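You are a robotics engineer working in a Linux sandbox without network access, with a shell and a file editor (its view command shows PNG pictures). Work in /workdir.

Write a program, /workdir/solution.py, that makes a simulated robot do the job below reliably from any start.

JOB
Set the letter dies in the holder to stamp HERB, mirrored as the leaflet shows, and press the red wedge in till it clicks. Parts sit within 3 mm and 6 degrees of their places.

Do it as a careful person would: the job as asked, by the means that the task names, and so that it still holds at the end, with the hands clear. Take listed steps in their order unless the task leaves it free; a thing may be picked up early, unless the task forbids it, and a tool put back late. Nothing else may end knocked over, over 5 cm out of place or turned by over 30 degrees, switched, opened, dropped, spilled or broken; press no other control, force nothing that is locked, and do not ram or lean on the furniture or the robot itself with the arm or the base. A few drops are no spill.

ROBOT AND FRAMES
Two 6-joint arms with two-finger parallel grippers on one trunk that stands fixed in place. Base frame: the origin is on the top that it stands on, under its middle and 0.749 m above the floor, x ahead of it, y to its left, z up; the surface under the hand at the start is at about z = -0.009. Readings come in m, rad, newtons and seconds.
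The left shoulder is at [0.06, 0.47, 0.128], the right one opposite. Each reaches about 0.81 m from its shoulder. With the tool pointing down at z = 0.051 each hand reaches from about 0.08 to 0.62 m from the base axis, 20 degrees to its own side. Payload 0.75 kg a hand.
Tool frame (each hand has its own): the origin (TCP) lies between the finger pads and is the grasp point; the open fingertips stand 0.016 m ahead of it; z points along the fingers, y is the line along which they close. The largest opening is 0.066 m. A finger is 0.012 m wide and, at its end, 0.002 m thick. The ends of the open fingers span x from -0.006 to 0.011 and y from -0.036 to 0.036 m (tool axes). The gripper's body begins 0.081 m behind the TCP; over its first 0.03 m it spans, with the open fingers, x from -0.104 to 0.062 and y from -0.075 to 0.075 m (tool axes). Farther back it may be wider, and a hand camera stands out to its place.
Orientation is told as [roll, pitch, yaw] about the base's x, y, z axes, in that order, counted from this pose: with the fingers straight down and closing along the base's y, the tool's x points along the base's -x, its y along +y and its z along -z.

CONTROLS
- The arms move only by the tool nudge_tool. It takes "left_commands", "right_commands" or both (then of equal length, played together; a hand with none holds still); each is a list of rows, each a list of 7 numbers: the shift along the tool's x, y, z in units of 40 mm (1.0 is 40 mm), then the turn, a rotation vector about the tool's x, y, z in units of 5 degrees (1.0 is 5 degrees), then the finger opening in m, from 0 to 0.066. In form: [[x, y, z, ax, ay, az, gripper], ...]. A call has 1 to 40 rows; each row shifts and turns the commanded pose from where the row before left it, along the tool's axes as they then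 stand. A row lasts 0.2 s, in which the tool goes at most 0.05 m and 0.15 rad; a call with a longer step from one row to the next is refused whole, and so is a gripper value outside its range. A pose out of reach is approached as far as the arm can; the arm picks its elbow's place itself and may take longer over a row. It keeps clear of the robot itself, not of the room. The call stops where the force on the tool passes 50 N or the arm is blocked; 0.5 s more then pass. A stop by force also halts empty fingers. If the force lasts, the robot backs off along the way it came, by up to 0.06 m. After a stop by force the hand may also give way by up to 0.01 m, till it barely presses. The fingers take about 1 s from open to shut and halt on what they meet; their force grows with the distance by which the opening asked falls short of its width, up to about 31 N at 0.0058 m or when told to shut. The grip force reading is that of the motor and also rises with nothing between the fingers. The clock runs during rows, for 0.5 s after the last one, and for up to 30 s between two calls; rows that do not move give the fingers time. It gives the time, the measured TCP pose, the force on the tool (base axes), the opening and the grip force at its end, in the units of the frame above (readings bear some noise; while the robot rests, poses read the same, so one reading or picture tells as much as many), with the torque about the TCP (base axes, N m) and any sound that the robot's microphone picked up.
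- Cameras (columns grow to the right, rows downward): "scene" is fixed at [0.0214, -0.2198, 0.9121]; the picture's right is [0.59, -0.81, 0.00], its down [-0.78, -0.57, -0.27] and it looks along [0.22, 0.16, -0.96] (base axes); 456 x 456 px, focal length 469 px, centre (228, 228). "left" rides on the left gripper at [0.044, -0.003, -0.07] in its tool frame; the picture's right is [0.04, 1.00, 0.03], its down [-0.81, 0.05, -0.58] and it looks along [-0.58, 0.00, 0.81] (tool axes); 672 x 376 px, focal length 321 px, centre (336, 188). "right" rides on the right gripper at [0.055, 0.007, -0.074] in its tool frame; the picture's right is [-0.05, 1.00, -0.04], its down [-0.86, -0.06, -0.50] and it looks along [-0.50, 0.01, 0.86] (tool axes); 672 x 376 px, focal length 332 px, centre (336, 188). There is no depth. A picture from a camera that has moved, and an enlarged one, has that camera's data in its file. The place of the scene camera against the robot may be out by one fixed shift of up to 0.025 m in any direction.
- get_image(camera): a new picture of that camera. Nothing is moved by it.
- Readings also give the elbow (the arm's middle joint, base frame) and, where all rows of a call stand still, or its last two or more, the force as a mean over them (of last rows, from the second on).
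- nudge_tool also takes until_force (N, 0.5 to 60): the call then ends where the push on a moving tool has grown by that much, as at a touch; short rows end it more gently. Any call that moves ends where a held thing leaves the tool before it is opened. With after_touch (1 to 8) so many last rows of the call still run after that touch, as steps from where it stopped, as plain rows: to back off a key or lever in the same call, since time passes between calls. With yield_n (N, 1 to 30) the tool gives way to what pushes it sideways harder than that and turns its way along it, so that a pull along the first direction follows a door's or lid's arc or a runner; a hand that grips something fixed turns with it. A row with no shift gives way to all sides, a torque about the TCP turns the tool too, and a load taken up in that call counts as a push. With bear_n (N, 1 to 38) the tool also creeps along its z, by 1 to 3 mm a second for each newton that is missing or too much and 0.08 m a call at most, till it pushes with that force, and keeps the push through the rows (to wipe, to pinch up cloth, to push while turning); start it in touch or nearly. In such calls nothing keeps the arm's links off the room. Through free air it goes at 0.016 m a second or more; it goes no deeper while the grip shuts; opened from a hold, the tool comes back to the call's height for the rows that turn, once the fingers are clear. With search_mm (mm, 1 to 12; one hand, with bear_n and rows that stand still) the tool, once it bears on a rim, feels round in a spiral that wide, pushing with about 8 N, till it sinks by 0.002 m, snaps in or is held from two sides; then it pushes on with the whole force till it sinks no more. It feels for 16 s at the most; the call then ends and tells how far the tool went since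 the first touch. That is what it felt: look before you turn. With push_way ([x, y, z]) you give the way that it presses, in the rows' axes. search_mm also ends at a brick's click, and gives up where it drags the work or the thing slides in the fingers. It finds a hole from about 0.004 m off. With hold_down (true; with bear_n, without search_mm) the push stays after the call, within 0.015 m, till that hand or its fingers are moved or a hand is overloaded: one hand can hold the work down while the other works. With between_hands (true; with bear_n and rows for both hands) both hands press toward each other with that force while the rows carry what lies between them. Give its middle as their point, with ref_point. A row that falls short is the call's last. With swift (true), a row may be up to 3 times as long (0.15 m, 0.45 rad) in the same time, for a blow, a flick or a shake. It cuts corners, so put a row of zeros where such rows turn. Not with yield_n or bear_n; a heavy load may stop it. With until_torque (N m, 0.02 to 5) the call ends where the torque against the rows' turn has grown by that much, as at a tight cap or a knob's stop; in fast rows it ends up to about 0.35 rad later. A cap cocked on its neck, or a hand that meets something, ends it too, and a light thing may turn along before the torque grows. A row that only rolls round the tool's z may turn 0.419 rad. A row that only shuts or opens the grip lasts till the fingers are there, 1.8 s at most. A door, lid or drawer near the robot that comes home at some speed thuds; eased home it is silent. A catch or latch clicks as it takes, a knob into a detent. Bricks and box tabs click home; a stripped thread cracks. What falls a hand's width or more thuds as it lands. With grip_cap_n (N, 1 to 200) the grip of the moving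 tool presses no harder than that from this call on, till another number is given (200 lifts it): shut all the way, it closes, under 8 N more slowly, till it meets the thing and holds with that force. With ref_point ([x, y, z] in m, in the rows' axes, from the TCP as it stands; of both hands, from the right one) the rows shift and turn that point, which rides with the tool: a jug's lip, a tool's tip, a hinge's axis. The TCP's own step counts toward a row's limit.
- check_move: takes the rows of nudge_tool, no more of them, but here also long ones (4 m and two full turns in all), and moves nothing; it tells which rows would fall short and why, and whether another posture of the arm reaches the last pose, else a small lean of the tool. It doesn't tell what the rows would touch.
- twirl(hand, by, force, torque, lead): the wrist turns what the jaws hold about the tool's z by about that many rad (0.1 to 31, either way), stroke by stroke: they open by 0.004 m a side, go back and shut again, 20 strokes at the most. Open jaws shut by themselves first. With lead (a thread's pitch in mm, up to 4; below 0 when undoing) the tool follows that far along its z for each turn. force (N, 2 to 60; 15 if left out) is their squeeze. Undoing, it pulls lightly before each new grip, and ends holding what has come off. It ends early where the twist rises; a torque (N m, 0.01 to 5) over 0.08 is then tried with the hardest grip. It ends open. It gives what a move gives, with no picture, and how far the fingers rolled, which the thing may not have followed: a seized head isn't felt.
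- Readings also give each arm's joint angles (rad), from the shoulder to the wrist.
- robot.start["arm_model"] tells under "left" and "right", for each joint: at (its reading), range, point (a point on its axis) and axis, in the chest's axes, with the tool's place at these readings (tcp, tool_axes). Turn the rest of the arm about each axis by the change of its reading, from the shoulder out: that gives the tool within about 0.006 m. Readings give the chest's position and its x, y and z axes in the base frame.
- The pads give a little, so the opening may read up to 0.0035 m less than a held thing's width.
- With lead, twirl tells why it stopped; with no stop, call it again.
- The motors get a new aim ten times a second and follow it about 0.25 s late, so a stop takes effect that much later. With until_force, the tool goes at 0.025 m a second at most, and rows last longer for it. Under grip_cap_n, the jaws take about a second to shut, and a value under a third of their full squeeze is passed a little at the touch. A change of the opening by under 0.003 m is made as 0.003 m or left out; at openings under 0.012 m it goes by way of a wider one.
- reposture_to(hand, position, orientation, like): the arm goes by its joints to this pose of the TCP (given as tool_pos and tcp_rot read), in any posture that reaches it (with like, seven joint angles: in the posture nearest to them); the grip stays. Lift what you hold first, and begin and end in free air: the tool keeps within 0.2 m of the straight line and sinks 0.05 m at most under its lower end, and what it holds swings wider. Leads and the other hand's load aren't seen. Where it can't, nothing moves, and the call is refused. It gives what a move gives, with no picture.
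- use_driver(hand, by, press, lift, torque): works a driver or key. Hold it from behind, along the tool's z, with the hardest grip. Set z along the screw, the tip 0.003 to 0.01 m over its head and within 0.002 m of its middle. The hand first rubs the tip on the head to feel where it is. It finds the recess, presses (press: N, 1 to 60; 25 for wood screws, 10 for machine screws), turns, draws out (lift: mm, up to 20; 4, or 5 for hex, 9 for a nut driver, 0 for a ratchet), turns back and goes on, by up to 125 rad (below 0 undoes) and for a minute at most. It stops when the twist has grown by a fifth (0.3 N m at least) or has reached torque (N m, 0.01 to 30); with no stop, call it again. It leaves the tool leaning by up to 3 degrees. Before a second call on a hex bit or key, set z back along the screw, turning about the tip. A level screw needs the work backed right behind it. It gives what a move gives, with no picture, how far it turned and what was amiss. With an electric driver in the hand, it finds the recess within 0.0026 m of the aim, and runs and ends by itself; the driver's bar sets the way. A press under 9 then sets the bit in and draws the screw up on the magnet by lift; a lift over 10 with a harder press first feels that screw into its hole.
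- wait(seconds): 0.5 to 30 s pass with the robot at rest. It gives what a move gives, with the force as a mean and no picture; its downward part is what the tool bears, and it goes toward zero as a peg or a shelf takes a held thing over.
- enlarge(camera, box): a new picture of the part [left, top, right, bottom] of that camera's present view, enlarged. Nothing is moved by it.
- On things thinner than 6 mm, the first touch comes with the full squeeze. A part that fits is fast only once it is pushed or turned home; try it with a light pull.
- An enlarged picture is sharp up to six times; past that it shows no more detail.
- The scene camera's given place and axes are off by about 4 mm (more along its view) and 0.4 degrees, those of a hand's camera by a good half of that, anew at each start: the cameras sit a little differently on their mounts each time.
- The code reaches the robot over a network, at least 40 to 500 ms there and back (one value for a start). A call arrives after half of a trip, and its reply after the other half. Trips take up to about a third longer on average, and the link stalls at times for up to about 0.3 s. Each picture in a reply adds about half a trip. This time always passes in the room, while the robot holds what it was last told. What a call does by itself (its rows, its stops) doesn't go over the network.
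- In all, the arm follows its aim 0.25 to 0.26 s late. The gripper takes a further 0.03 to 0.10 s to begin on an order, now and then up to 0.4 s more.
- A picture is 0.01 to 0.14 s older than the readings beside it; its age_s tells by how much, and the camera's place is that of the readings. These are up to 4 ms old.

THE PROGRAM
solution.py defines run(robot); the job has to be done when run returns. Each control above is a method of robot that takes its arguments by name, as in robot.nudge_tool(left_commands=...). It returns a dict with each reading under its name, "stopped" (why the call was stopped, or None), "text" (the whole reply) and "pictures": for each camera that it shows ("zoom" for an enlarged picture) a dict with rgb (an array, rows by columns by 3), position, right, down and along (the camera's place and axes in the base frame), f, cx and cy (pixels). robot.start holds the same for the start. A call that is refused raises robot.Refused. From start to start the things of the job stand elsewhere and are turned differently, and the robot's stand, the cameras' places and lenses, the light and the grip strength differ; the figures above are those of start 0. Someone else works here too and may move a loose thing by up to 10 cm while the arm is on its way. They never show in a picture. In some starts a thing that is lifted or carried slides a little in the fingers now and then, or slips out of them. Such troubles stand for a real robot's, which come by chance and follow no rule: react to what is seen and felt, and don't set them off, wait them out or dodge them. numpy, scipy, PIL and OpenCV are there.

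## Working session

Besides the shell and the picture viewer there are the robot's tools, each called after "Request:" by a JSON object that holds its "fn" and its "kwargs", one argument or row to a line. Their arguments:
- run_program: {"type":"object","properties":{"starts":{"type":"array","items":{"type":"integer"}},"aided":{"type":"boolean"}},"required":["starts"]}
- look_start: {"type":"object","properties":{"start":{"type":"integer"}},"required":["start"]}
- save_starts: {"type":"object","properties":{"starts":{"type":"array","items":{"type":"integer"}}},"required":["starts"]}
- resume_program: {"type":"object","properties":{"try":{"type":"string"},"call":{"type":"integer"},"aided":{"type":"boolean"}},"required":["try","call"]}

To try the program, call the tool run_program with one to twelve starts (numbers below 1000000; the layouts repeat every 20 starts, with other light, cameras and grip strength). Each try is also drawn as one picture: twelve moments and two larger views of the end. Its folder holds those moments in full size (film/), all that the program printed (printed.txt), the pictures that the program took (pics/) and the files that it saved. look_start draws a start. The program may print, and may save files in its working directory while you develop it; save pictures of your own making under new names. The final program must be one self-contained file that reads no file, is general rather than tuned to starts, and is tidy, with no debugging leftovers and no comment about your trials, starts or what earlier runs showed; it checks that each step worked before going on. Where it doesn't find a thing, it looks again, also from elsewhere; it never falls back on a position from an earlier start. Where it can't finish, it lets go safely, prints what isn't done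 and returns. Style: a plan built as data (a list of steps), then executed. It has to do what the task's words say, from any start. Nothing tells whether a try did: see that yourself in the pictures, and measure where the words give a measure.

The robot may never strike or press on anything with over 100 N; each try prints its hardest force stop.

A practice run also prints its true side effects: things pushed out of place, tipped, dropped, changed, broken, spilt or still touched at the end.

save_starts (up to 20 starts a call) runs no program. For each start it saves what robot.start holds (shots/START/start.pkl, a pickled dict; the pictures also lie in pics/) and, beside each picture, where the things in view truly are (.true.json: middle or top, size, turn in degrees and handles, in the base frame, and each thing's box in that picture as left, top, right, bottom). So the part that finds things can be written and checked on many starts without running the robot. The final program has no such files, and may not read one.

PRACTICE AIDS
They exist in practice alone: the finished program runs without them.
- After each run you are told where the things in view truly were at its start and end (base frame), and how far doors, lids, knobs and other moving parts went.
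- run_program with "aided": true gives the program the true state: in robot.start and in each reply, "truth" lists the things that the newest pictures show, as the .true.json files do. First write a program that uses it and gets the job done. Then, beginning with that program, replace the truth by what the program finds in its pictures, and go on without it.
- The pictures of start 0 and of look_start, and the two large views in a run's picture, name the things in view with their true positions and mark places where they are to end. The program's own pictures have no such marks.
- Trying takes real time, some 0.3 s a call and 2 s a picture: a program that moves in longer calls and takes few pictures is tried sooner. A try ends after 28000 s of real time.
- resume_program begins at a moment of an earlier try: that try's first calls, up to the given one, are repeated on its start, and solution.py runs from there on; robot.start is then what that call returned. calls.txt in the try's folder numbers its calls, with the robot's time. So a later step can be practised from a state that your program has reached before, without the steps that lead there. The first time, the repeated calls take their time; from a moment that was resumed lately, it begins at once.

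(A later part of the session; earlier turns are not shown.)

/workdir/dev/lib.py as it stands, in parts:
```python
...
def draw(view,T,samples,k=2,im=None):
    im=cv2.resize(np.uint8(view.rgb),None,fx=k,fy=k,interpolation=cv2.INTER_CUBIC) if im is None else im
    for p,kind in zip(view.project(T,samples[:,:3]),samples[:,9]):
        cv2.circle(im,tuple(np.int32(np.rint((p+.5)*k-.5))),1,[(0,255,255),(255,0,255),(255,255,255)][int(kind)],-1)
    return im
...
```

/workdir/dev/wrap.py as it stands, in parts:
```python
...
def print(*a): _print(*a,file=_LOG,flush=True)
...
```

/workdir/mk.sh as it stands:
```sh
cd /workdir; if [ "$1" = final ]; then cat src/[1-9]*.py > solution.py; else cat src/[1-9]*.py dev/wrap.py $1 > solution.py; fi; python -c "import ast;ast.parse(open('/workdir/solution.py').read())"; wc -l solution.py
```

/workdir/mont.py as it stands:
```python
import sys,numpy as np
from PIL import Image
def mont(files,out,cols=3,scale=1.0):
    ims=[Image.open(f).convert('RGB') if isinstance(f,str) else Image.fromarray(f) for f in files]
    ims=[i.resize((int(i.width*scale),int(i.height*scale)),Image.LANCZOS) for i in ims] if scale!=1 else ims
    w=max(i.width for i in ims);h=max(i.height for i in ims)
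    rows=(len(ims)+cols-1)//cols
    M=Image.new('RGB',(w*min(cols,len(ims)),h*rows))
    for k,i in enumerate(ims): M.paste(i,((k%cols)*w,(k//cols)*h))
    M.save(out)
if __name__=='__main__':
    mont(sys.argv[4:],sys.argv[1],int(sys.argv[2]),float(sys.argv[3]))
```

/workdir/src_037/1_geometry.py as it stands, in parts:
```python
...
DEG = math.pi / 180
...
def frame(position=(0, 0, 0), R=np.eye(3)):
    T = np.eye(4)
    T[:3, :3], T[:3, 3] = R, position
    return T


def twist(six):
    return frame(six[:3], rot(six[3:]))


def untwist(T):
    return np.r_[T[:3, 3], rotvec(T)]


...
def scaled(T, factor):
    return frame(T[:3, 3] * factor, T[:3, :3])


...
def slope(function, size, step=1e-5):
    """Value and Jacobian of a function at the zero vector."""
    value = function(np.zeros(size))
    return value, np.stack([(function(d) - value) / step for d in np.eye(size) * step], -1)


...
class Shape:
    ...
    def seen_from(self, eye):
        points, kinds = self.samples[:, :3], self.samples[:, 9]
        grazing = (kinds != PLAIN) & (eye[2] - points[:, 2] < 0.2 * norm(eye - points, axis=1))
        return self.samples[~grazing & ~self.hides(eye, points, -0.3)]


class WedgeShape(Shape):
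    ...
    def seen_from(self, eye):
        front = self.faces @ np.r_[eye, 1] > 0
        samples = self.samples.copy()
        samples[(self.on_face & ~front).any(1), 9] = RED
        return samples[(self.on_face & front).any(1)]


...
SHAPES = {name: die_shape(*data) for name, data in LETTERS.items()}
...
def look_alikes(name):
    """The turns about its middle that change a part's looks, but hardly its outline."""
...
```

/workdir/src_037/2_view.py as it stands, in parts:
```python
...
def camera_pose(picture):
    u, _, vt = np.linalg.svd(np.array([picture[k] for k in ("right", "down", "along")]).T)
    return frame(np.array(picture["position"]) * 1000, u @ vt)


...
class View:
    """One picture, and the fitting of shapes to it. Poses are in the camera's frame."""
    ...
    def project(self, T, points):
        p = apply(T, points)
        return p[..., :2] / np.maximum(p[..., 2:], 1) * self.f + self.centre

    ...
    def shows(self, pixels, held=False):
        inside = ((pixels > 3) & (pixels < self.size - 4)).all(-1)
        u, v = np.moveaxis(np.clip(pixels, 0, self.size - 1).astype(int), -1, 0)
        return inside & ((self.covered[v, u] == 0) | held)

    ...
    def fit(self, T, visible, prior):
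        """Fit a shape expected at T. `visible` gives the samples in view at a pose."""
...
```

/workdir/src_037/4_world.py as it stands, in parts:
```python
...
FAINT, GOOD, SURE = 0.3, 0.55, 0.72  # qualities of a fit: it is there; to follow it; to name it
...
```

View /workdir/runs/038_start820361/film.png

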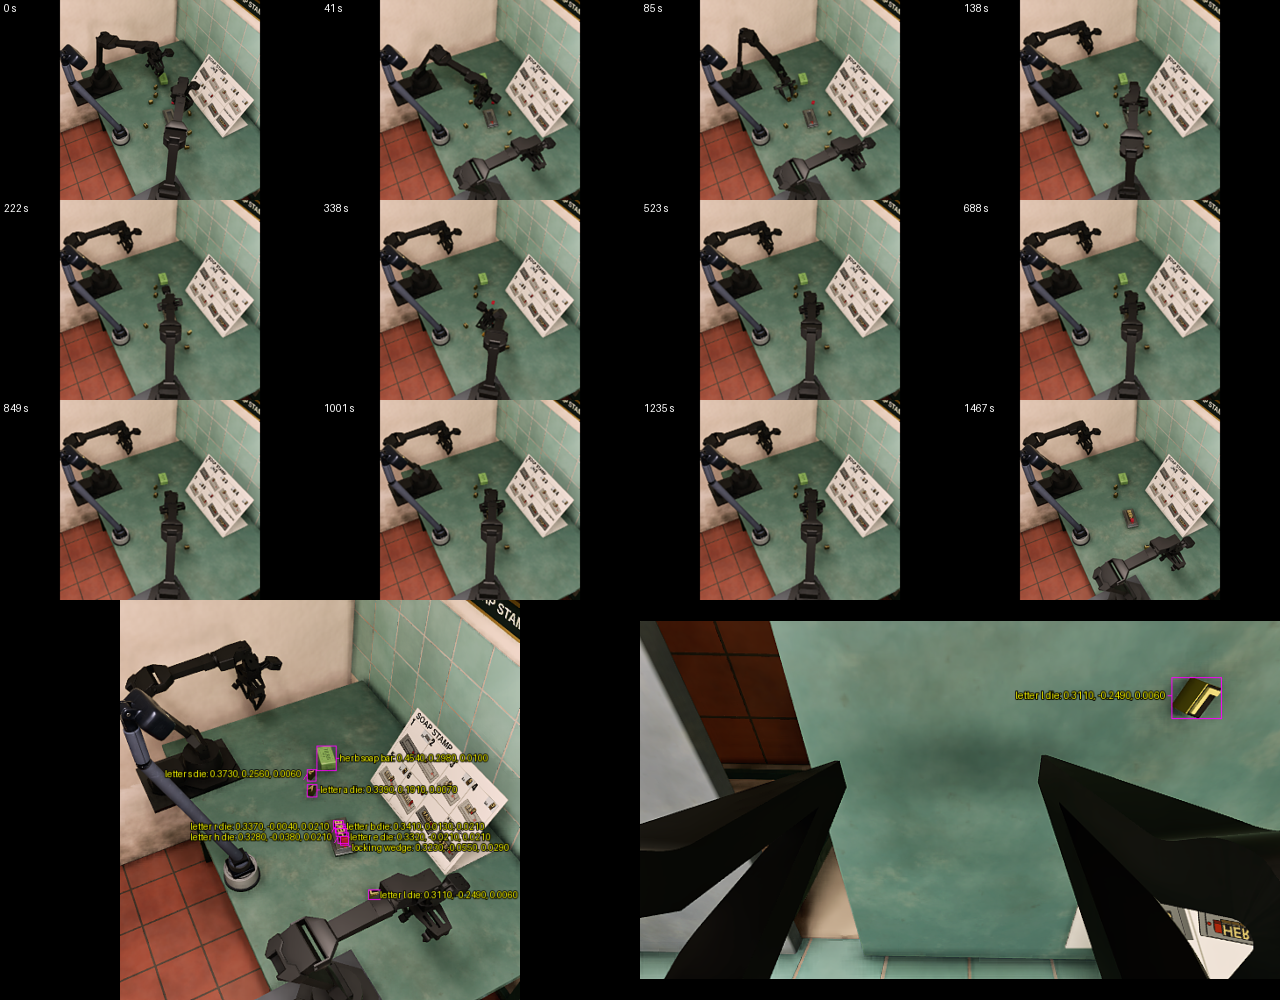

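```bash
cd /workdir && python - <<'EOF'
import numpy as np
from PIL import Image,ImageDraw
from mont import mont
ims=[]
for n in '326_right 330_zoom 333_zoom 336_zoom 359_zoom 365_right 369_right 373_right 385_right 389_right 398_right 402_right 404_right 425_right 446_right 767_right'.split():
    im=Image.open(f'runs/038_start820361/pics/{n}.png').convert('RGB')
    im=im.resize((320,int(320*im.height/im.width))) if 'zoom' in n else im.crop((226,0,466,220)).resize((320,293),Image.LANCZOS)
    ImageDraw.Draw(im).text((4,4),n);ims.append(np.asarray(im))
mont(ims,'pics/a.png',4)
EOF
```

```text
(no output)
```

View /workdir/pics/a.png

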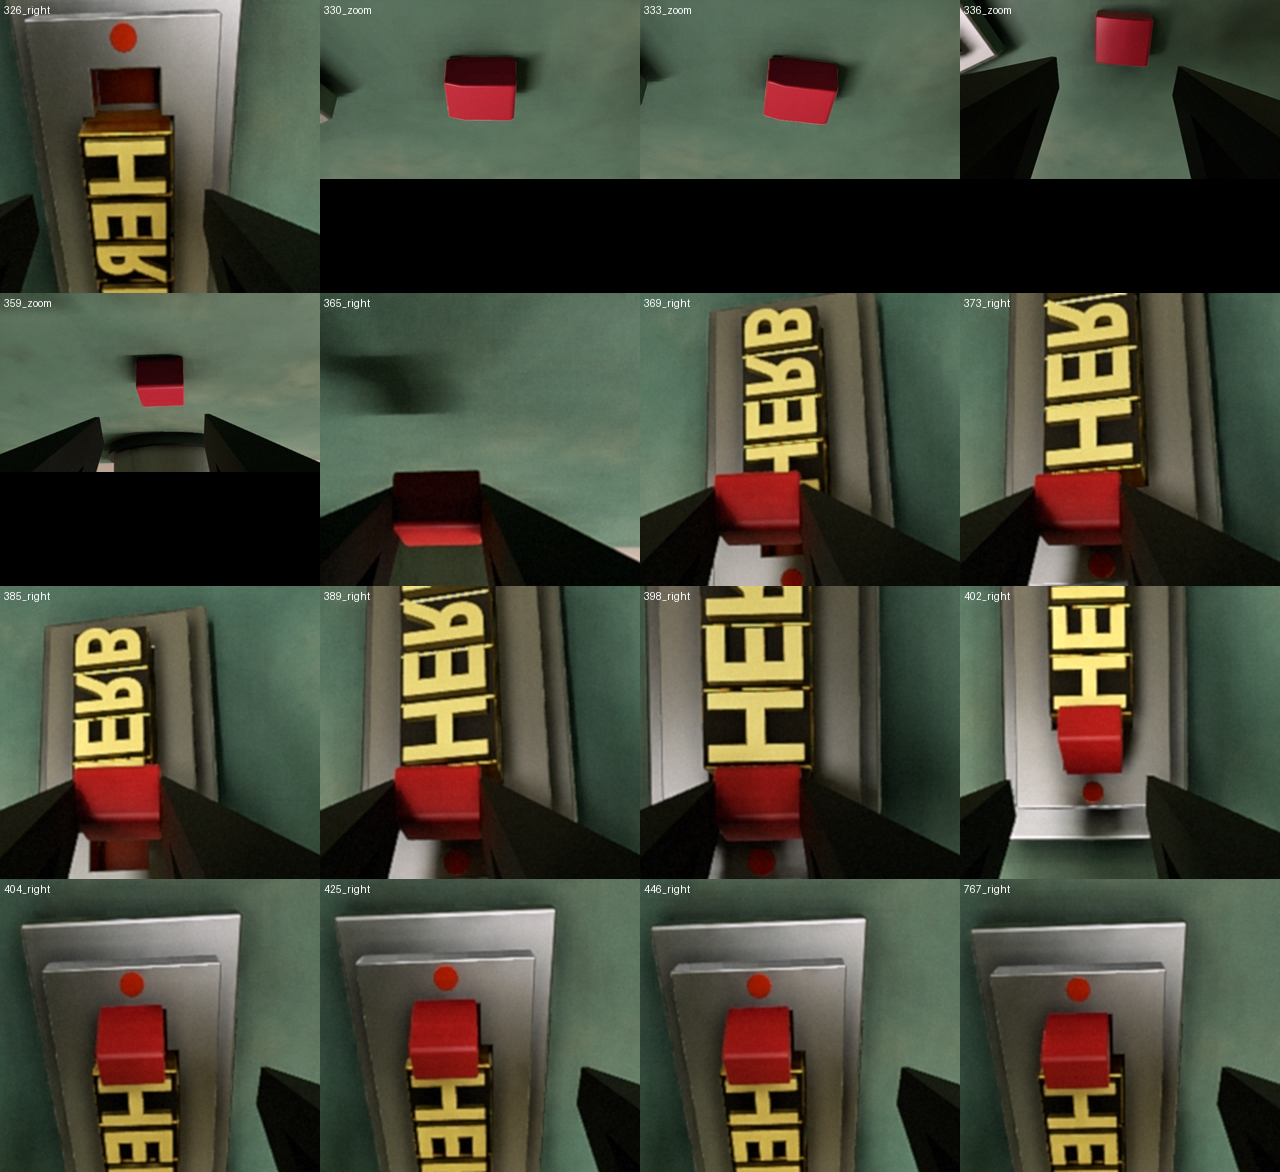

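```bash
cd /workdir && cat runs/038_start820361/pics/330_zoom.json; ls dev; sh mk.sh
```

```text
{"position": [0.3235, 0.1829, 0.1093], "right": [0.5798, 0.8086, -0.1004], "down": [0.5091, -0.2632, 0.8195], "along": [0.6362, -0.5262, -0.5642], "f": 948.4, "cx": 365.3, "cy": 313.5, "age_s": 0.121}a1.py
a2.py
a3.py
a4.py
a5.py
a6.py
a_fit.py
a_j.py
a_moves.py
a_rd.py
a_sag.py
a_tau.py
die_views2.pkl
ed.py
g_die.py
g_die2.py
g_finger.py
g_holder.py
g_holder2.py
g_wedge.py
geo.py
holder_views2.pkl
k1.py
k2.py
kin.py
lag.py
lagfit.py
lagstat.py
lib.py
mem.py
p1.py
p2.py
show.py
slides.py
sum.py
t1.py
t2.py
t3.py
t4.py
t5.py
t6.py
t7.py
t8.py
t9.py
t_blob.py
t_ekf.py
t_id.py
t_mount.py
t_survey.py
t_w.py
wrap.py
x_collect.py
x_drop.py
x_hand.py
x_holder.py
x_lose.py
x_noise.py
1703 solution.py
```

Request:
{"fn": "run_program", "kwargs": {
  "starts": [820361],
  "aided": true
}}

```text
start 820361: the program ran to its end; ended at 422 s after 229 calls; force stops 0; side effects: none; picture: runs/039_start820361/film.png
truly, at the start (base frame, m): letter b die middle [0.282, 0.154, 0.006], turned -93.0 degrees; letter r die middle [0.459, -0.047, 0.006], turned 162.0 degrees; letter e die middle [0.379, -0.171, 0.006], turned -81.0 degrees; letter h die middle [0.168, 0.001, 0.006], turned -169.0 degrees; locking wedge middle [0.414, 0.084, -0.001], turned -132.0 degrees; die holder middle [0.332, -0.02, 0.005], turned -105.0 degrees; letter l die middle [0.311, -0.249, 0.006], turned -108.0 degrees; letter a die middle [0.339, 0.191, 0.007], turned -56.0 degrees; letter s die middle [0.373, 0.256, 0.006], turned 117.0 degrees; herb soap bar middle [0.454, 0.298, 0.01], turned -106.0 degrees; leaflet middle [0.639, -0.077, 0.128], turned -90.0 degrees
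truly, at the end (base frame, m): letter b die middle [0.341, 0.013, 0.021], turned -105.0 degrees; letter r die middle [0.337, -0.004, 0.021], turned -105.0 degrees; letter e die middle [0.332, -0.02, 0.021], turned -105.0 degrees; letter h die middle [0.328, -0.037, 0.021], turned -105.0 degrees; locking wedge middle [0.323, -0.055, 0.019], turned -104.0 degrees; letter l die middle [0.311, -0.249, 0.006], turned -108.0 degrees; letter s die middle [0.373, 0.256, 0.006], turned 117.0 degrees; herb soap bar middle [0.454, 0.298, 0.01], turned -106.0 degrees; letter a die middle [0.339, 0.191, 0.007], turned -56.0 degrees
```

```bash
cd /workdir && cat dev/t_w.py | head -30; cat > dev/w_collect.py <<'EOF'
import sys,os,re;exec(open('/workdir/dev/lib.py').read())
out=[]
for d in sorted(glob.glob('/workdir/runs/0[23][0-9]_*')):
    if not os.path.exists(d+'/data.pkl') or int(d.split('/')[-1][:3])<23: continue
    t=open(d+'/log.txt').read();L=None
    for k,b in enumerate(t.split(">> examine ['wedge']")[1:]):
        b=b.split('>> ')[0]
        L=L or pickle.load(open(d+'/data.pkl','rb'))
        for n in map(int,re.findall(r'(\d+) fit . wedge',b)):
            f=[f for f in L['fits'] if f[0]==n and f[1]=='wedge'][-1]
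            out.append(dict(run=d.split('/')[-1],k=k,n=n,q=f[2],T=f[3],pic=list(L['calls'][n-1][2]['pictures'].values())[0]))
pickle.dump(out,open('/workdir/dev/wedge_views.pkl','wb'))
print(len(out))
g={}
for o in out: g.setdefault((o['run'],o['k']),[]).append('%.2f'%o['q'])
print(' | '.join(f"{r[0][:3]}_{r[0][9:]} {' '.join(v)}" for r,v in g.items()))
EOF
python dev/w_collect.py
```

```text
exec(open('dev/lib.py').read())
ims=[];NT={v:k for k,v in TN.items()}
for s in map(int,sys.argv[1:]):
    D=pickle.load(open(f'runs/006_start{s}/data.pkl','rb'));w,r=world(s);t0=time.time()
    for h in w.arms: w.calibrate_mount(h,r.start['pictures'][h])
    last=None
    for p in D[3:]:
        n=NT[p['tag']];a=w.arms[p['side']];T=p['T'].copy();T[:3,3]*=1000;a.joints=a.ik(T);a.width=p['grip']*1000
        t=p['truth'][p['tag']]
        if n not in w.things:
            R=rot(t['yaw']*DEG*Z)
            w.put(n,Thing(n,'table',frame(np.array(t['centre'])*[1000,1000,0],R),resting(n,X if n=='wedge' else Z)),spread(8,.1,.2,2))
        v=w.view(p['side'],p)
        if (n,p['side'])!=last: print('\n',n,p['side'],end=': ');last=(n,p['side'])
        if n=='wedge':
            w2=copy.deepcopy(w,{id(w.arms):w.arms});th=w.things[n];w2.things[n]=th._replace(rest=frame(R=rot(math.pi*Z))@th.rest);w2.fade(n,1,[.5,.5,0,0,0,0,0]);print(f'({w2.observe(v,n).quality:.2f})',end='')
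        f=w.observe(v,n)
        if n=='wedge' and p['zoom']: T=w.in_camera(v,n);c=np.int32(v.project(T,[0,0,12])).clip(150,v.size-150);ims.append(draw(v,T,w.visible(v,n,T),1)[c[1]-150:c[1]+150,c[0]-150:c[0]+150])
    print(round(time.time()-t0),'scale',w.scale(),'table',w.table(),t['foot_top_z'])
    for n in w.things:
        t=p['truth'][TN[n]];print(n,w.middle(n)-np.array(t['centre'])*1000,end=' ')
    for h in w.arms: print(w[h,'joints']/DEG,end=' ')
mont(ims[:5]+ims[7:12],'pics/a.png',5)
151
023_1 0.94 0.94 | 023_18 0.90 0.93 | 023_2 0.91 0.96 | 023_6 0.95 0.94 | 024_1 0.94 0.95 | 024_2 0.90 0.96 | 024_6 0.95 0.94 | 026_100 0.93 0.96 | 028_112 0.94 | 028_113 0.94 0.95 | 028_114 0.92 | 028_115 0.92 | 028_116 0.94 | 028_117 0.92 0.94 | 028_118 0.89 | 028_119 0.91 0.93 | 028_120 0.93 0.96 | 028_121 0.93 0.94 | 029_110 0.95 | 029_111 0.96 0.95 | 029_119 0.92 0.92 | 029_119 0.91 0.95 | 029_122 0.88 0.96 | 029_122 0.95 0.91 | 029_123 0.95 0.96 0.90 | 029_124 0.94 | 029_124 0.92 | 029_125 0.92 0.94 | 029_126 0.92 0.94 | 029_127 0.96 0.96 | 029_128 0.93 0.92 | 029_129 0.95 0.95 | 029_130 0.93 | 030_119 0.91 0.93 | 030_131 0.89 0.97 | 030_132 0.94 | 030_133 0.91 | 030_134 0.92 | 030_135 0.92 0.95 | 030_136 -0.19 -0.18 -0.17 | 030_136 0.93 | 030_137 0.94 | 030_138 0.88 0.94 | 030_139 0.93 | 030_140 0.92 0.96 | 030_141 0.93 0.94 | 031_2142 0.88 0.95 | 031_2143 0.88 0.94 | 031_2144 0.94 | 031_2145 0.91 | 031_2147 0.91 | 031_2148 0.95 | 031_2149 0.94 0.95 | 031_2150 0.93 0.90 | 031_2151 0.95 | 031_2152 0.91 0.92 | 031_2152 0.93 0.93 | 031_2153 0.93 | 032_2146 0.96 0.95 | 033_14 0.94 0.94 | 033_14 0.92 0.96 | 033_15 0.93 0.96 | 033_15 0.94 0.96 | 033_16 0.93 | 033_16 0.92 | 033_17 0.93 | 033_17 0.28 0.38 0.39 0.42 | 033_17 0.34 0.30 0.37 0.45 | 033_17 0.85 | 033_18 0.89 | 033_18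 0.94 | 033_2142 0.88 0.95 | 033_2142 0.90 0.88 | 035_104679 0.93 | 035_11020 0.93 0.95 | 035_11020 0.89 0.92 | 035_127881 0.93 0.93 | 035_127881 0.89 0.92 | 035_50014 0.91 | 036_104679 0.93 | 036_11020 0.93 0.96 | 036_11020 0.94 0.96 0.92 | 036_127881 0.92 0.93 | 036_136 0.92 | 036_2143 0.89 | 036_2145 0.90 | 036_2149 0.95 0.95 | 036_50014 0.93 | 039_820361 0.94 0.93
```

```bash
cd /workdir && cat > dev/w_eval.py <<'EOF'
exec(open('/workdir/dev/lib.py').read())
from PIL import Image
S=SHAPES['wedge'];FLIP=look_alikes('wedge')[1]
def vis(v):
    def f(T):
        s=S.seen_from(inv(T)[:3,3]);return s[v.shows(v.project(T,s[:,:3]))]
    return f
def prior_at(sig):
    A=slope(lambda d:untwist(frame(S.middle)@twist(d)@frame(-S.middle)),6)[1]
    return A@np.diag(np.square(sig))@A.T
def both(v,T,sig=(1,2,2,2*DEG,.5*DEG,.5*DEG)):
    out=[]
    for t in(T,T@FLIP):
        f=v.fit(t,vis(v),prior_at(sig));out.append((f,t@twist(f.change)))
    return out
def load(n):
    p=json.load(open(f'runs/038_start820361/pics/{n}_zoom.json'));p['rgb']=np.asarray(Image.open(f'runs/038_start820361/pics/{n}_zoom.png').convert('RGB'));return p
D=pickle.load(open('dev/wedge_views.pkl','rb'))
if __name__=='__main__':
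    ims=[]
    ref=[o for o in D if o['run'].startswith('039')][0]
    Wp=camera_pose(ref['pic'])@scaled(ref['T'],.98);print(Wp)
    for n in(330,333):
        v=View('left',load(n));T=scaled(inv(v.read)@Wp,1/.98)
        T=both(v,T,(8,8,8,3*DEG,2*DEG,2*DEG))[0][1]
        for f,t in both(v,T):
            print(n,f.quality,f.samples,(f.quality-GOOD)*f.samples);ims.append(draw(v,t,vis(v)(t),2)[180:560,460:900])
    mont(ims,'pics/a.png',2)
EOF
python dev/w_eval.py; grep -A22 ">> examine" runs/039_start820361/log.txt | cut -c1-120
```

```text
[[  0.09   0.81   0.58 404.41]
 [  0.04  -0.59   0.81  91.65]
 [  1.    -0.05  -0.09   2.89]
 [  0.     0.     0.     1.  ]]
330 0.9437407681191653 109 42.91774372498901
330 0.8171224174248802 109 29.11634349931194
333 0.9404994624710159 134 52.32692797111613
333 0.8064402800180012 136 34.87587808244815
>> examine ['wedge']
151 r travel<park 23 F [ 0.8 -0.3 -3.0] w40.0   [ 276.9 -468.2  203.6] 
152 l travel<view_from 20 F [1.3 0.2 3.1] w65.9   [365.9 130.2  39.0] 
   153 fit l holder 0.82 [ 0.1  0.9 -0.2 -0.3 -0.1  0.4] 
   154 fit l wedge 0.94 [ 1.3 -1.5  0.9 -0.8 -0.0  0.1] 
155 l travel<view_from 9 F [ 1.6 -1.0  3.2] w65.9   [358.5 121.3  37.9] 
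   156 fit l holder 0.95 [ 0.0  0.5  0.2 -0.1 -0.0  0.2] 
   157 fit l wedge 0.93 [-0.1  0.1 -0.5 -0.2  0.0 -0.0] 
>> pick ['wedge']
  = choose_grasp left y[0.0 0.0 1.0] z[-1.0 -0.0  0.0]
158 l travel<pick 11 F [ 1.7 -0.8  4.1] w36.9   [411.1  83.7  43.4] 
   160 fit l wedge 0.95 [ 0.6  1.4  0.4  0.4  0.1 -0.1] 
161 l settle<pick 7 F [ 0.9 -1.6  1.8] w36.9   [411.0  85.7  13.8] 
162 l settle<pick 5 F [ 6.8 -7.9 -2.9] w36.9   [414.2  84.7  15.2] 
   163 fit l wedge 0.93 [-0.4 -0.1  0.0 -0.1 -0.0 -0.0] 
164 l settle<pick 7 F [ 0.5 -1.6  3.8] w36.9   [412.2  85.5  -2.6] 
165 l settle<pick 5 F [ 6.9 -6.3 -3.1] w36.9   [414.3  85.0  -2.7] 
166 l grip<pick 4 F [ 7.8 -7.2 -0.4] w23.0   [414.9  84.2  -1.2] 
167 l pick<insert 7 F [ 1.0 -0.8 -4.4] w23.0  ('wedge',) [-148.1   44.6   15.8  -21.9  -88.0  -21.1]  TRUE mid[-159.7   
   168 fit l wedge 0.69 [-1.0  0.5  0.5  0.1 -0.2 -0.7] rel[-148.2   45.2   14.9  -21.3  -88.4  -21.5] TRUE mid[-159.7  
  = choose_target table [138.0   0.0  -1.4] up[1.0 0.0 0.0]
>> set_down []
169 l travel<set_down 18 F [-1.2 -2.5  3.8] w23.0  ('wedge',) [  -2.0 -195.3   26.7  -58.0  -75.8  -58.0]  TRUE mid[  -2
```

View /workdir/pics/a.png

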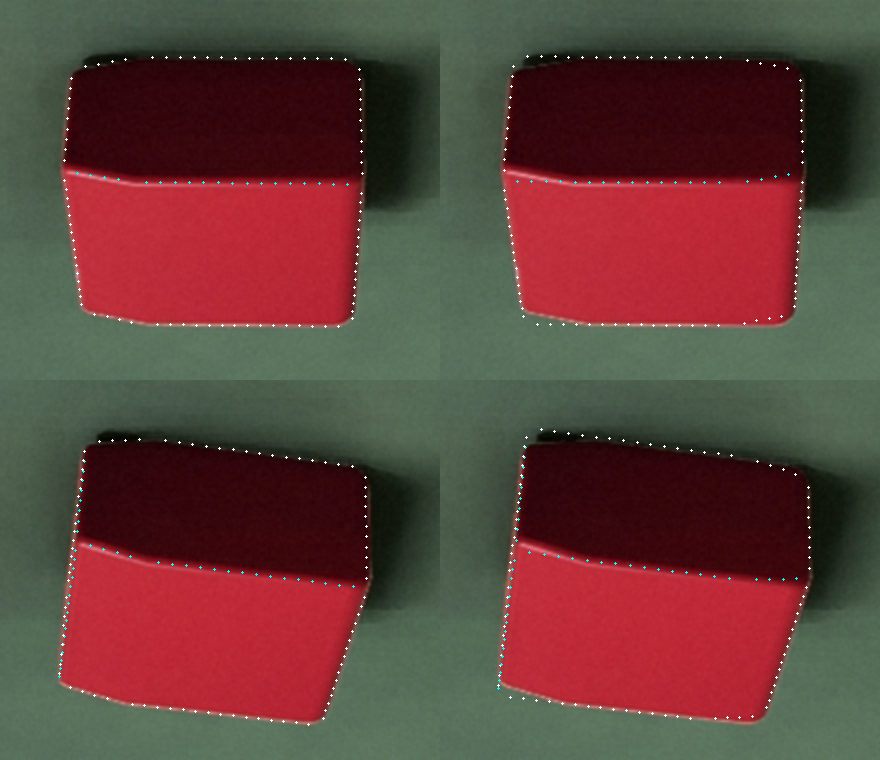

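```bash
cd /workdir && python - <<'EOF'
import numpy as np,json
from PIL import Image,ImageDraw
from mont import mont
ims=[]
for n in '336_zoom 340_left 346_left 348_left 359_zoom 361_right'.split():
    im=Image.open(f'runs/038_start820361/pics/{n}.png').convert('RGB')
    im=im.crop((206,0,486,260)).resize((420,390),Image.LANCZOS)
    ImageDraw.Draw(im).text((4,4),n);ims.append(np.asarray(im));print(n,open(f'runs/038_start820361/pics/{n}.json').read())
mont(ims,'pics/a.png',3)
EOF
for n in 365_right 369_right; do cat runs/038_start820361/pics/$n.json; echo; done; grep -A30 ">> set_down" runs/039_start820361/log.txt | tail -32| cut -c1-130
```

```text
336_zoom {"position": [0.3842, 0.1164, 0.1377], "right": [0.5397, 0.8395, -0.063], "down": [0.7, -0.406, 0.5874], "along": [0.4676, -0.3611, -0.8068], "f": 573.5, "cx": 349.5, "cy": 317.0, "age_s": 0.108}
340_left {"position": [0.3864, 0.1163, 0.1094], "right": [0.5333, 0.8445, -0.0481], "down": [0.6951, -0.4052, 0.5939], "along": [0.4821, -0.3502, -0.8031], "f": 340.1, "cx": 336.0, "cy": 188.0, "age_s": 0.115}
346_left {"position": [0.3866, 0.1158, 0.1151], "right": [0.5333, 0.8446, -0.0484], "down": [0.6993, -0.4079, 0.587], "along": [0.4761, -0.3469, -0.8081], "f": 340.1, "cx": 336.0, "cy": 188.0, "age_s": 0.129}
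348_left {"position": [0.1466, 0.0462, 0.1276], "right": [0.9818, 0.182, -0.0553], "down": [0.1788, -0.7843, 0.5941], "along": [0.0647, -0.5931, -0.8025], "f": 340.1, "cx": 336.0, "cy": 188.0, "age_s": 0.107}
359_zoom {"position": [0.2783, -0.0123, 0.061], "right": [-0.1143, -0.9872, 0.111], "down": [-0.2191, 0.1341, 0.9664], "along": [-0.969, 0.0863, -0.2316], "f": 679.6, "cx": 363.0, "cy": 348.7, "age_s": 0.109}
361_right {"position": [0.2622, -0.0124, 0.0413], "right": [-0.1034, -0.9888, 0.1077], "down": [-0.2159, 0.128, 0.968], "along": [-0.971, 0.0768, -0.2267], "f": 327.7, "cx": 336.0, "cy": 188.0, "age_s": 0.121}
{"position": [0.2479, -0.011, 0.0518], "right": [-0.0962, -0.9894, 0.1079], "down": [-0.2148, 0.1266, 0.9684], "along": [-0.9719, 0.07, -0.2247], "f": 327.7, "cx": 336.0, "cy": 188.0, "age_s": 0.127}
{"position": [0.3383, -0.0931, 0.1592], "right": [0.9031, -0.3513, -0.2472], "down": [-0.3984, -0.9002, -0.1758], "along": [-0.1608, 0.2573, -0.9529], "f": 327.7, "cx": 336.0, "cy": 188.0, "age_s": 0.104}
>> set_down []
169 l travel<set_down 18 F [-1.2 -2.5  3.8] w23.0  ('wedge',) [  -2.0 -195.3   26.7  -58.0  -75.8  -58.0]  TRUE mid[  -2.9 -182.6 
171 l settle<set_down 7 F [-0.6 -1.2  1.8] w23.0  ('wedge',) [  -2.7 -195.0   -2.6  -58.1  -75.9  -58.1]  TRUE mid[  -4.2 -181.9  
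172 l settle<set_down 4 F [-0.6  2.1 -2.3] w23.0  ('wedge',) [  -4.9 -194.5   -2.6  -58.1  -75.4  -57.7]  TRUE mid[  -6.4 -181.4  
173 l set_down<insert 4 F [-1.0  1.6  4.2] w23.0  ('wedge',) [  -4.4 -191.0   -6.9  -57.6  -75.6  -57.7]  TRUE mid[  -5.2 -178.0  
174 l bear<let_go 4 F [-1.4  5.0 -1.0] w23.0  ('wedge',) [  -5.0 -191.4   -6.8  -57.8  -75.5  -57.7]  TRUE mid[  -6.2 -178.3  -19.
175 l grip<let_go 4 F [ 0.3 -1.6 -0.5] w36.2  ('wedge',) [  -4.4 -190.9   -6.8  -57.7  -75.5  -57.8]  TRUE mid[  -6.2 -178.3  -19.
176 l set_down<insert 9 F [ 0.2  0.5 -5.0] w36.2   [151.7   0.2  35.0] 
>> pick ['wedge']
  = choose_grasp right y[0.0 1.0 0.0] z[-0.7  0.0 -0.7]
177 l travel<park 29 F [-0.3 -1.1 -3.8] w36.2   [273.9 470.6 205.1] 
179 r travel<pick 43 F [-1.6 -3.0  2.7] w32.9   [185.8   1.0  30.9] 
   181 fit r wedge 0.94 [ 1.2  2.4  1.7  1.0 -0.2  0.2] 
182 r settle<pick 9 F [ 7.1 10.8 -2.2] w32.9   [168.5   0.6  13.1] 
183 r settle<pick 4 F [ -6.4 -11.3   2.3] w32.9   [167.2  -2.0   7.8] 
184 r settle<pick 4 F [ 3.5  7.3 -4.5] w32.9   [168.3  -0.9  10.0] 
   185 fit r wedge 0.89 [-0.2 -0.1 -0.5 -0.2 -0.4  0.0] 
186 r settle<pick 5 F [ 6.0 12.1 -3.3] w32.9   [157.1  -1.6  -0.4] 
187 r settle<pick 4 F [2.2 3.1 2.3] w32.9   [155.3  -1.1  -1.1] 
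188 r grip<pick 4 F [-1.0 -0.4  2.4] w18.5   [155.3  -1.1  -1.1] 
189 r pick<insert 9 F [ 0.1  1.4 -5.6] w18.5  ('wedge',) [  -2.0 -190.7   17.5  -57.7  -76.2  -56.9]  TRUE mid[  -7.1 -178.5    5.
   190 fit r wedge 0.76 [ 0.5 -0.8 -0.9  0.3 -0.2  0.4] rel[  -2.5 -191.7   18.0  -57.8  -76.2  -56.3] TRUE mid[  -7.1 -178.5    5
  = choose_target seat [322.7 -54.2   6.5] up[0.0 0.0 1.0]
>> set_in ['wedge']
192 r travel<set_in 48 F [1.9 0.0 4.1] w18.5  ('wedge',) [ 5.3 -3.2 41.0 -8.7 -0.2 -0.1]  TRUE mid[ 3.2 -0.8 42.6] 0.0 9
   193 fit r holder 0.93 [ 1.0 -0.7  0.1  0.5 -0.1  0.4] 
   193 fit r H 0.79 [ 0.3 -0.1 -0.2 -0.2  0.0  0.1] rel[-0.2 -0.1  0.0 -0.0 -0.0  0.2] TRUE mid[-0.5 -0.2  0.8] 0.0 0
   193 fit r B 0.89 [ 0.1  0.0 -0.1 -0.1  0.1  0.1] rel[-0.5  0.2  0.0  0.0  0.2 -0.0] TRUE mid[-0.8  0.2  0.8] 0.0 0
   193 fit r E 0.88 [-0.1 -0.1 -0.0 -0.1  0.1 -0.0] rel[-0.9  0.2  0.0 -0.1 -0.1  0.1] TRUE mid[-0.5  0.3  0.8] 0.0 0
   193 fit r R 0.87 [ 0.1  0.0  0.1 -0.0  0.1 -0.2] rel[-0.6  0.2  0.0 -0.1  0.0 -0.3] TRUE mid[-1.1  0.7  0.8] 0.0 0
194 r settle<set_in 3 F [-1.1 -1.4  2.4] w18.5  ('wedge',) [ 4.8 -2.0 36.2 -8.7 -0.6 -0.4]  TRUE mid[ 3.9  0.4 37.6] 0.0 8
```

View /workdir/pics/a.png

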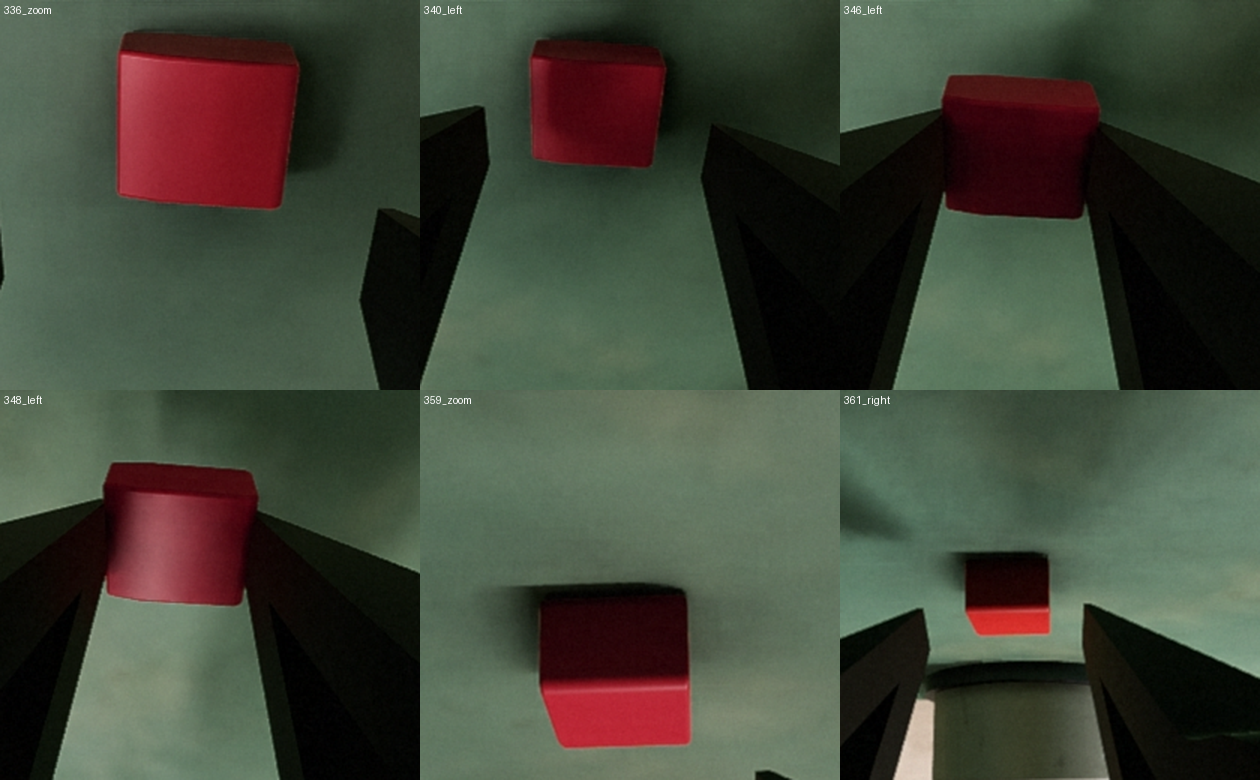

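```bash
cd /workdir && sed -n 325,385p runs/038_start820361/calls.txt | tr '\n' ';'; python - <<'EOF'
import numpy as np,json,glob,os
from PIL import Image,ImageDraw
from mont import mont
ims=[]
fs=sorted(glob.glob('runs/039_start820361/pics/*right.png'))[-4:-1]
for f in [f'runs/038_start820361/pics/{n}_right.png' for n in(398,402,404)]+fs:
    im=Image.open(f).convert('RGB').crop((260,50,420,220)).resize((420,446),Image.LANCZOS)
    ImageDraw.Draw(im).text((4,4),f);ims.append(np.asarray(im))
mont(ims,'pics/a.png',3)
EOF
```

```text
325 621.5 s nudge_tool;326 622.7 s nudge_tool;327 624.6 s nudge_tool;328 624.7 s get_image;329 626.5 s nudge_tool;330 627.7 s nudge_tool;331 629.1 s nudge_tool;332 630.6 s nudge_tool;333 632.2 s nudge_tool;334 634.0 s nudge_tool;335 635.9 s nudge_tool;336 637.7 s nudge_tool;337 639.4 s nudge_tool;338 640.8 s nudge_tool;339 643.6 s nudge_tool;340 643.8 s get_image;341 645.9 s nudge_tool;342 647.3 s nudge_tool;343 649.4 s nudge_tool;344 649.5 s get_image;345 653.3 s nudge_tool;346 654.5 s nudge_tool;347 656.1 s nudge_tool;348 657.6 s nudge_tool;349 659.2 s nudge_tool;350 661.7 s nudge_tool;351 663.1 s nudge_tool;352 663.2 s get_image;353 665.1 s nudge_tool;354 666.8 s nudge_tool;355 669.2 s nudge_tool;356 669.3 s get_image;357 677.4 s nudge_tool;358 677.5 s get_image;359 680.5 s nudge_tool;360 682.3 s nudge_tool;361 683.8 s nudge_tool;362 685.0 s nudge_tool;363 686.0 s nudge_tool;364 687.7 s nudge_tool;365 689.1 s nudge_tool;366 690.5 s nudge_tool;367 692.0 s nudge_tool;368 693.4 s nudge_tool;369 694.8 s nudge_tool;370 696.1 s nudge_tool;371 701.3 s nudge_tool;372 703.7 s nudge_tool;373 706.0 s nudge_tool;374 707.2 s nudge_tool;375 708.8 s nudge_tool;376 714.1 s nudge_tool;377 719.3 s nudge_tool;378 719.4 s get_image;379 722.4 s nudge_tool;380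 724.2 s nudge_tool;381 725.7 s nudge_tool;382 727.1 s nudge_tool;383 728.1 s nudge_tool;384 729.6 s nudge_tool;385 731.0 s nudge_tool;
```

View /workdir/pics/a.png

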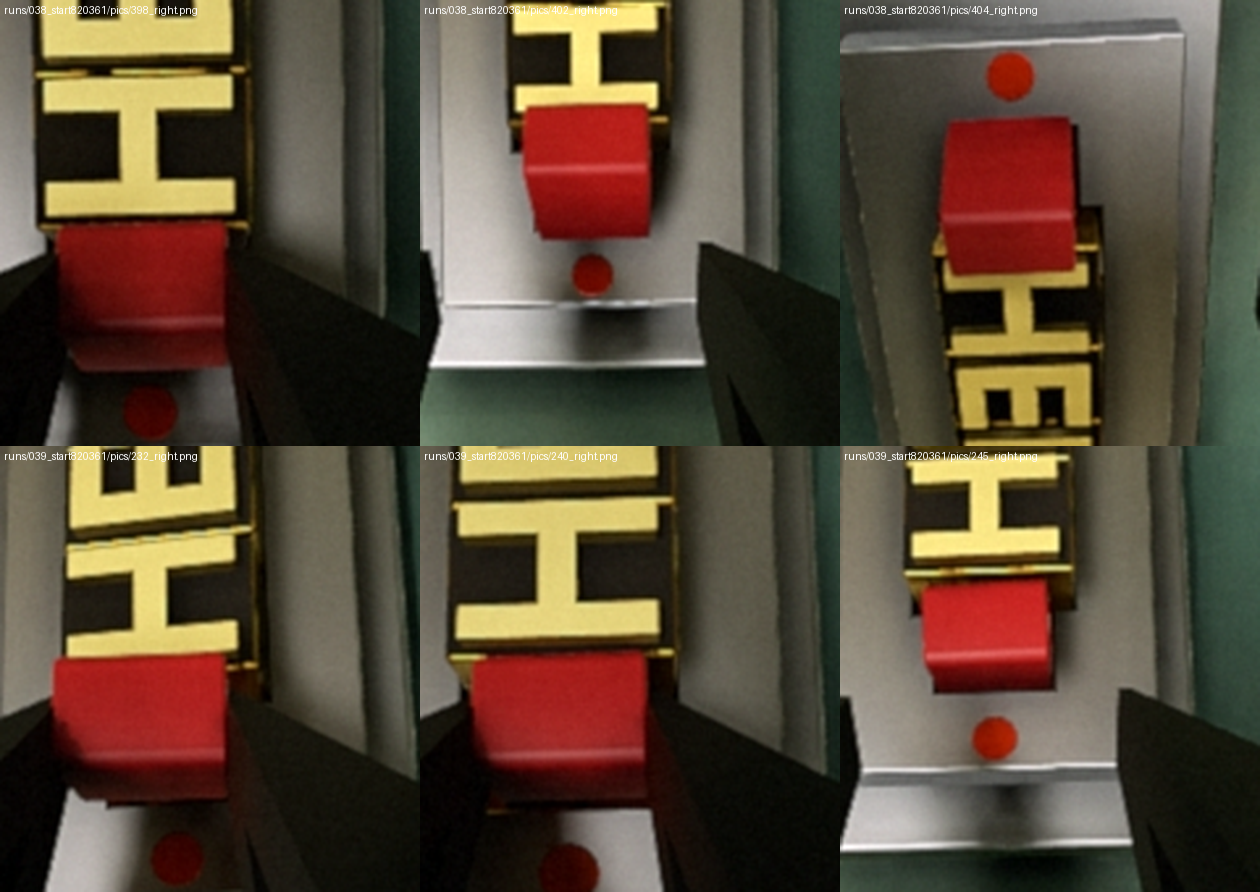

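```bash
cd /workdir && cat > solution.py <<'EOF'
def run(robot):
    o=robot.get_image(camera="right")
    print(list(robot.start.keys()))
    for t in o["truth"]:
        print(t)
    robot.enlarge(camera="right",box=[240,40,440,260])
EOF
grep -n "^FLOOR\|^RIM\|^SLOT\|^POCKET\|^SEATS\|FLOOR, \|^    \"[BREH]\": (" src/1_geometry.py
```

```text
98:RIM, FLOOR = 27.0, 15.0
99:SLOT_START, SLOT_END, SLOT_HALF = -43.2, 29.8, 14.5
100:POCKET_END, POCKET_HALF = 44.3, 10.35
101:SEATS = {"B": -34.1, "R": -16.0, "E": 1.5, "H": 19.6, "wedge": 37.05}
103:    "B": (17.15,
111:    "R": (18.35,
117:    "E": (15.95,
120:    "H": (19.55,
```

Request:
{"fn": "resume_program", "kwargs": {
  "try": "038_start820361",
  "call": 370,
  "aided": true
}}

```text
start 820361: the program ran to its end; ended at 696 s after 2 calls; force stops 0; side effects: st wedge is still touched; picture: runs/040_start820361/film.png
truly, at the start (base frame, m): letter b die middle [0.282, 0.154, 0.006], turned -93.0 degrees; letter r die middle [0.459, -0.047, 0.006], turned 162.0 degrees; letter e die middle [0.379, -0.171, 0.006], turned -81.0 degrees; letter h die middle [0.168, 0.001, 0.006], turned -169.0 degrees; locking wedge middle [0.414, 0.084, -0.001], turned -132.0 degrees; die holder middle [0.332, -0.02, 0.005], turned -105.0 degrees; letter l die middle [0.311, -0.249, 0.006], turned -108.0 degrees; letter a die middle [0.339, 0.191, 0.007], turned -56.0 degrees; letter s die middle [0.373, 0.256, 0.006], turned 117.0 degrees; herb soap bar middle [0.454, 0.298, 0.01], turned -106.0 degrees; leaflet middle [0.639, -0.077, 0.128], turned -90.0 degrees
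truly, at the end (base frame, m): letter b die middle [0.341, 0.013, 0.021], turned -105.0 degrees; letter r die middle [0.337, -0.004, 0.021], turned -105.0 degrees; letter e die middle [0.332, -0.02, 0.021], turned -105.0 degrees; letter h die middle [0.328, -0.037, 0.021], turned -105.0 degrees; locking wedge middle [0.323, -0.055, 0.029], turned -105.0 degrees; die holder middle [0.332, -0.02, 0.005], turned -105.0 degrees; letter l die middle [0.311, -0.249, 0.006], turned -108.0 degrees; letter a die middle [0.339, 0.191, 0.007], turned -56.0 degrees; leaflet middle [0.639, -0.077, 0.128], turned -90.0 degrees; letter s die middle [0.373, 0.256, 0.006], turned 117.0 degrees; herb soap bar middle [0.454, 0.298, 0.01], turned -106.0 degrees
['stopped', 'text', 'time_s', 'left_tool_pos', 'left_tcp_rot', 'left_ft_force', 'left_ft_torque', 'left_grip_width', 'left_grip_force', 'left_joint angles', 'left_elbow', 'right_tool_pos', 'right_tcp_rot', 'right_ft_force', 'right_ft_torque', 'right_grip_width', 'right_grip_force', 'right_joint angles', 'right_elbow', "right joints allow a turn about the tool's z of", 'chest position', 'chest axes', 'truth', 'pictures', 'arm_model']
{'name': 'letter b die', 'centre': [0.341, 0.013, 0.021], 'size': [0.017, 0.028, 0.028], 'yaw': -105.0, 'tilt': 0, 'foot_top_z': [0.007, 0.035]}
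{'name': 'letter r die', 'centre': [0.337, -0.004, 0.021], 'size': [0.018, 0.028, 0.028], 'yaw': -105.0, 'tilt': 0, 'foot_top_z': [0.007, 0.035]}
{'name': 'letter e die', 'centre': [0.332, -0.02, 0.021], 'size': [0.016, 0.028, 0.028], 'yaw': -105.0, 'tilt': 0, 'foot_top_z': [0.007, 0.035]}
{'name': 'letter h die', 'centre': [0.328, -0.037, 0.021], 'size': [0.019, 0.028, 0.028], 'yaw': -105.0, 'tilt': 0, 'foot_top_z': [0.007, 0.035]}
{'name': 'locking wedge', 'centre': [0.323, -0.055, 0.029], 'size': [0.014, 0.02, 0.024], 'yaw': -105.0, 'tilt': 23, 'foot_top_z': [0.015, 0.043]}
{'name': 'die holder', 'centre': [0.332, -0.02, 0.005], 'size': [0.138, 0.071, 0.027], 'yaw': -105.0, 'tilt': 0, 'foot_top_z': [-0.008, 0.019]}
{'name': 'letter l die', 'centre': [0.311, -0.249, 0.006], 'size': [0.014, 0.028, 0.028], 'yaw': -108.0, 'tilt': 0, 'foot_top_z': [-0.008, 0.02]}
{'name': 'letter a die', 'centre': [0.339, 0.191, 0.007], 'size': [0.022, 0.03, 0.03], 'yaw': -56.0, 'tilt': 0, 'foot_top_z': [-0.008, 0.022]}
{'name': 'leaflet', 'centre': [0.639, -0.077, 0.128], 'size': [0.431, 0.198, 0.273], 'yaw': -90.0, 'tilt': 0, 'foot_top_z': [-0.008, 0.265]}
{'name': 'letter s die', 'centre': [0.373, 0.256, 0.006], 'size': [0.016, 0.029, 0.029], 'yaw': 117.0, 'tilt': 0, 'foot_top_z': [-0.008, 0.021]}
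{'name': 'herb soap bar', 'centre': [0.454, 0.298, 0.01], 'size': [0.087, 0.055, 0.036], 'yaw': -106.0, 'tilt': 0, 'foot_top_z': [-0.008, 0.028]}
```

```bash
cd /workdir && cat > solution.py <<'EOF'
def run(robot):
    o=robot.get_image(camera="right")
    print(robot.start.get('right_tool_pos'),robot.start.get('right_tcp_rot'),robot.start.get('right_ft_force'))
    for t in o["truth"]:
        if 'wedge' in t['name']: print(t)
EOF
grep -A26 ">> set_in \['wedge" runs/039_start820361/log.txt | grep -v "fit . [BREH] " | cut -c1-160
```

```text
>> set_in ['wedge']
192 r travel<set_in 48 F [1.9 0.0 4.1] w18.5  ('wedge',) [ 5.3 -3.2 41.0 -8.7 -0.2 -0.1]  TRUE mid[ 3.2 -0.8 42.6] 0.0 9
   193 fit r holder 0.93 [ 1.0 -0.7  0.1  0.5 -0.1  0.4] 
194 r settle<set_in 3 F [-1.1 -1.4  2.4] w18.5  ('wedge',) [ 4.8 -2.0 36.2 -8.7 -0.6 -0.4]  TRUE mid[ 3.9  0.4 37.6] 0.0 8
195 r settle<set_in 6 F [1.8 1.7 3.9] w18.5  ('wedge',) [ 6.3 -3.6 18.3 -8.8 -0.4 -0.2]  TRUE mid[ 5.4 -1.2 19.6] 0.0 9
196 r settle<set_in 3 F [1.0 1.6 3.7] w18.5  ('wedge',) [ 3.2 -1.7 17.4 -8.1  0.5 -0.1]  TRUE mid[ 3.0  0.2 19.6] 0.0 8
   197 fit r holder 0.93 [ 0.1 -0.1  0.3  0.5 -0.0  0.0] 
198 r settle<set_in 3 F [-5.5 -6.2  1.1] w18.5  ('wedge',) [ 3.0 -2.6 13.6 -8.8 -0.3  0.1]  TRUE mid[ 2.0 -0.1 15.6] 0.0 9
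199 r settle<set_in 3 F [ 0.9  1.7 -0.4] w18.5  ('wedge',) [ 0.9 -2.2 15.5 -8.6  0.4  0.2]  TRUE mid[ 1.0 -0.3 16.6] 0.0 8
200 r feel<set_in 4 F [-0.6 -2.3  4.8] w18.5  ('wedge',) [-1.5 -1.5 16.6 -8.6  1.3  0.1]  TRUE mid[-1.4  1.1 18.6] 0.0 8
201 r feel<set_in 4 F [-1.1 -1.9  3.5] w18.5  ('wedge',) [-1.5 -0.8  7.5 -8.9  1.0 -0.2]  TRUE mid[-1.7  2.0  9.6] 0.0 9
202 r feel<set_in 3 F [-1.6 -2.6  3.2] w18.5  ('wedge',) [-1.6 -0.3  7.9 -8.4  1.2  0.1]  TRUE mid[-1.7  2.0  9.6] 0.0 8
203 r feel<set_in 4 F [-4.3 -3.9  2.2] w18.5  ('wedge',) [-0.7 -1.1  3.3 -8.4  0.7  0.1]  TRUE mid[-1.4  1.1  5.6] 0.0 8
204 r feel<set_in 11 F [ 1.9  2.7 -5.9] w18.5  ('wedge',) [-0.5 -0.2  2.3 -0.8 -2.2  0.7]  TRUE mid[-1.2  0.1  4.6] 1.0 2
   205 fit r holder 0.83 [-0.0 -0.1  0.0  0.5 -0.1  0.2] 
   205 fit r wedge 0.70 [-6.5  0.0 -3.2 -1.1 10.6 -0.1] rel[-6.6 -0.3 -0.9 -2.2  8.4  0.3] TRUE mid[-1.2  0.1  4.6] 1.0 2
206 r bear<let_go 3 F [-0.9 -3.3 -1.0] w18.5  ('wedge',) [-5.8 -0.4 -0.8 -2.0  8.5  0.6]  TRUE mid[-1.2  0.1  3.6] 1.0 2
```

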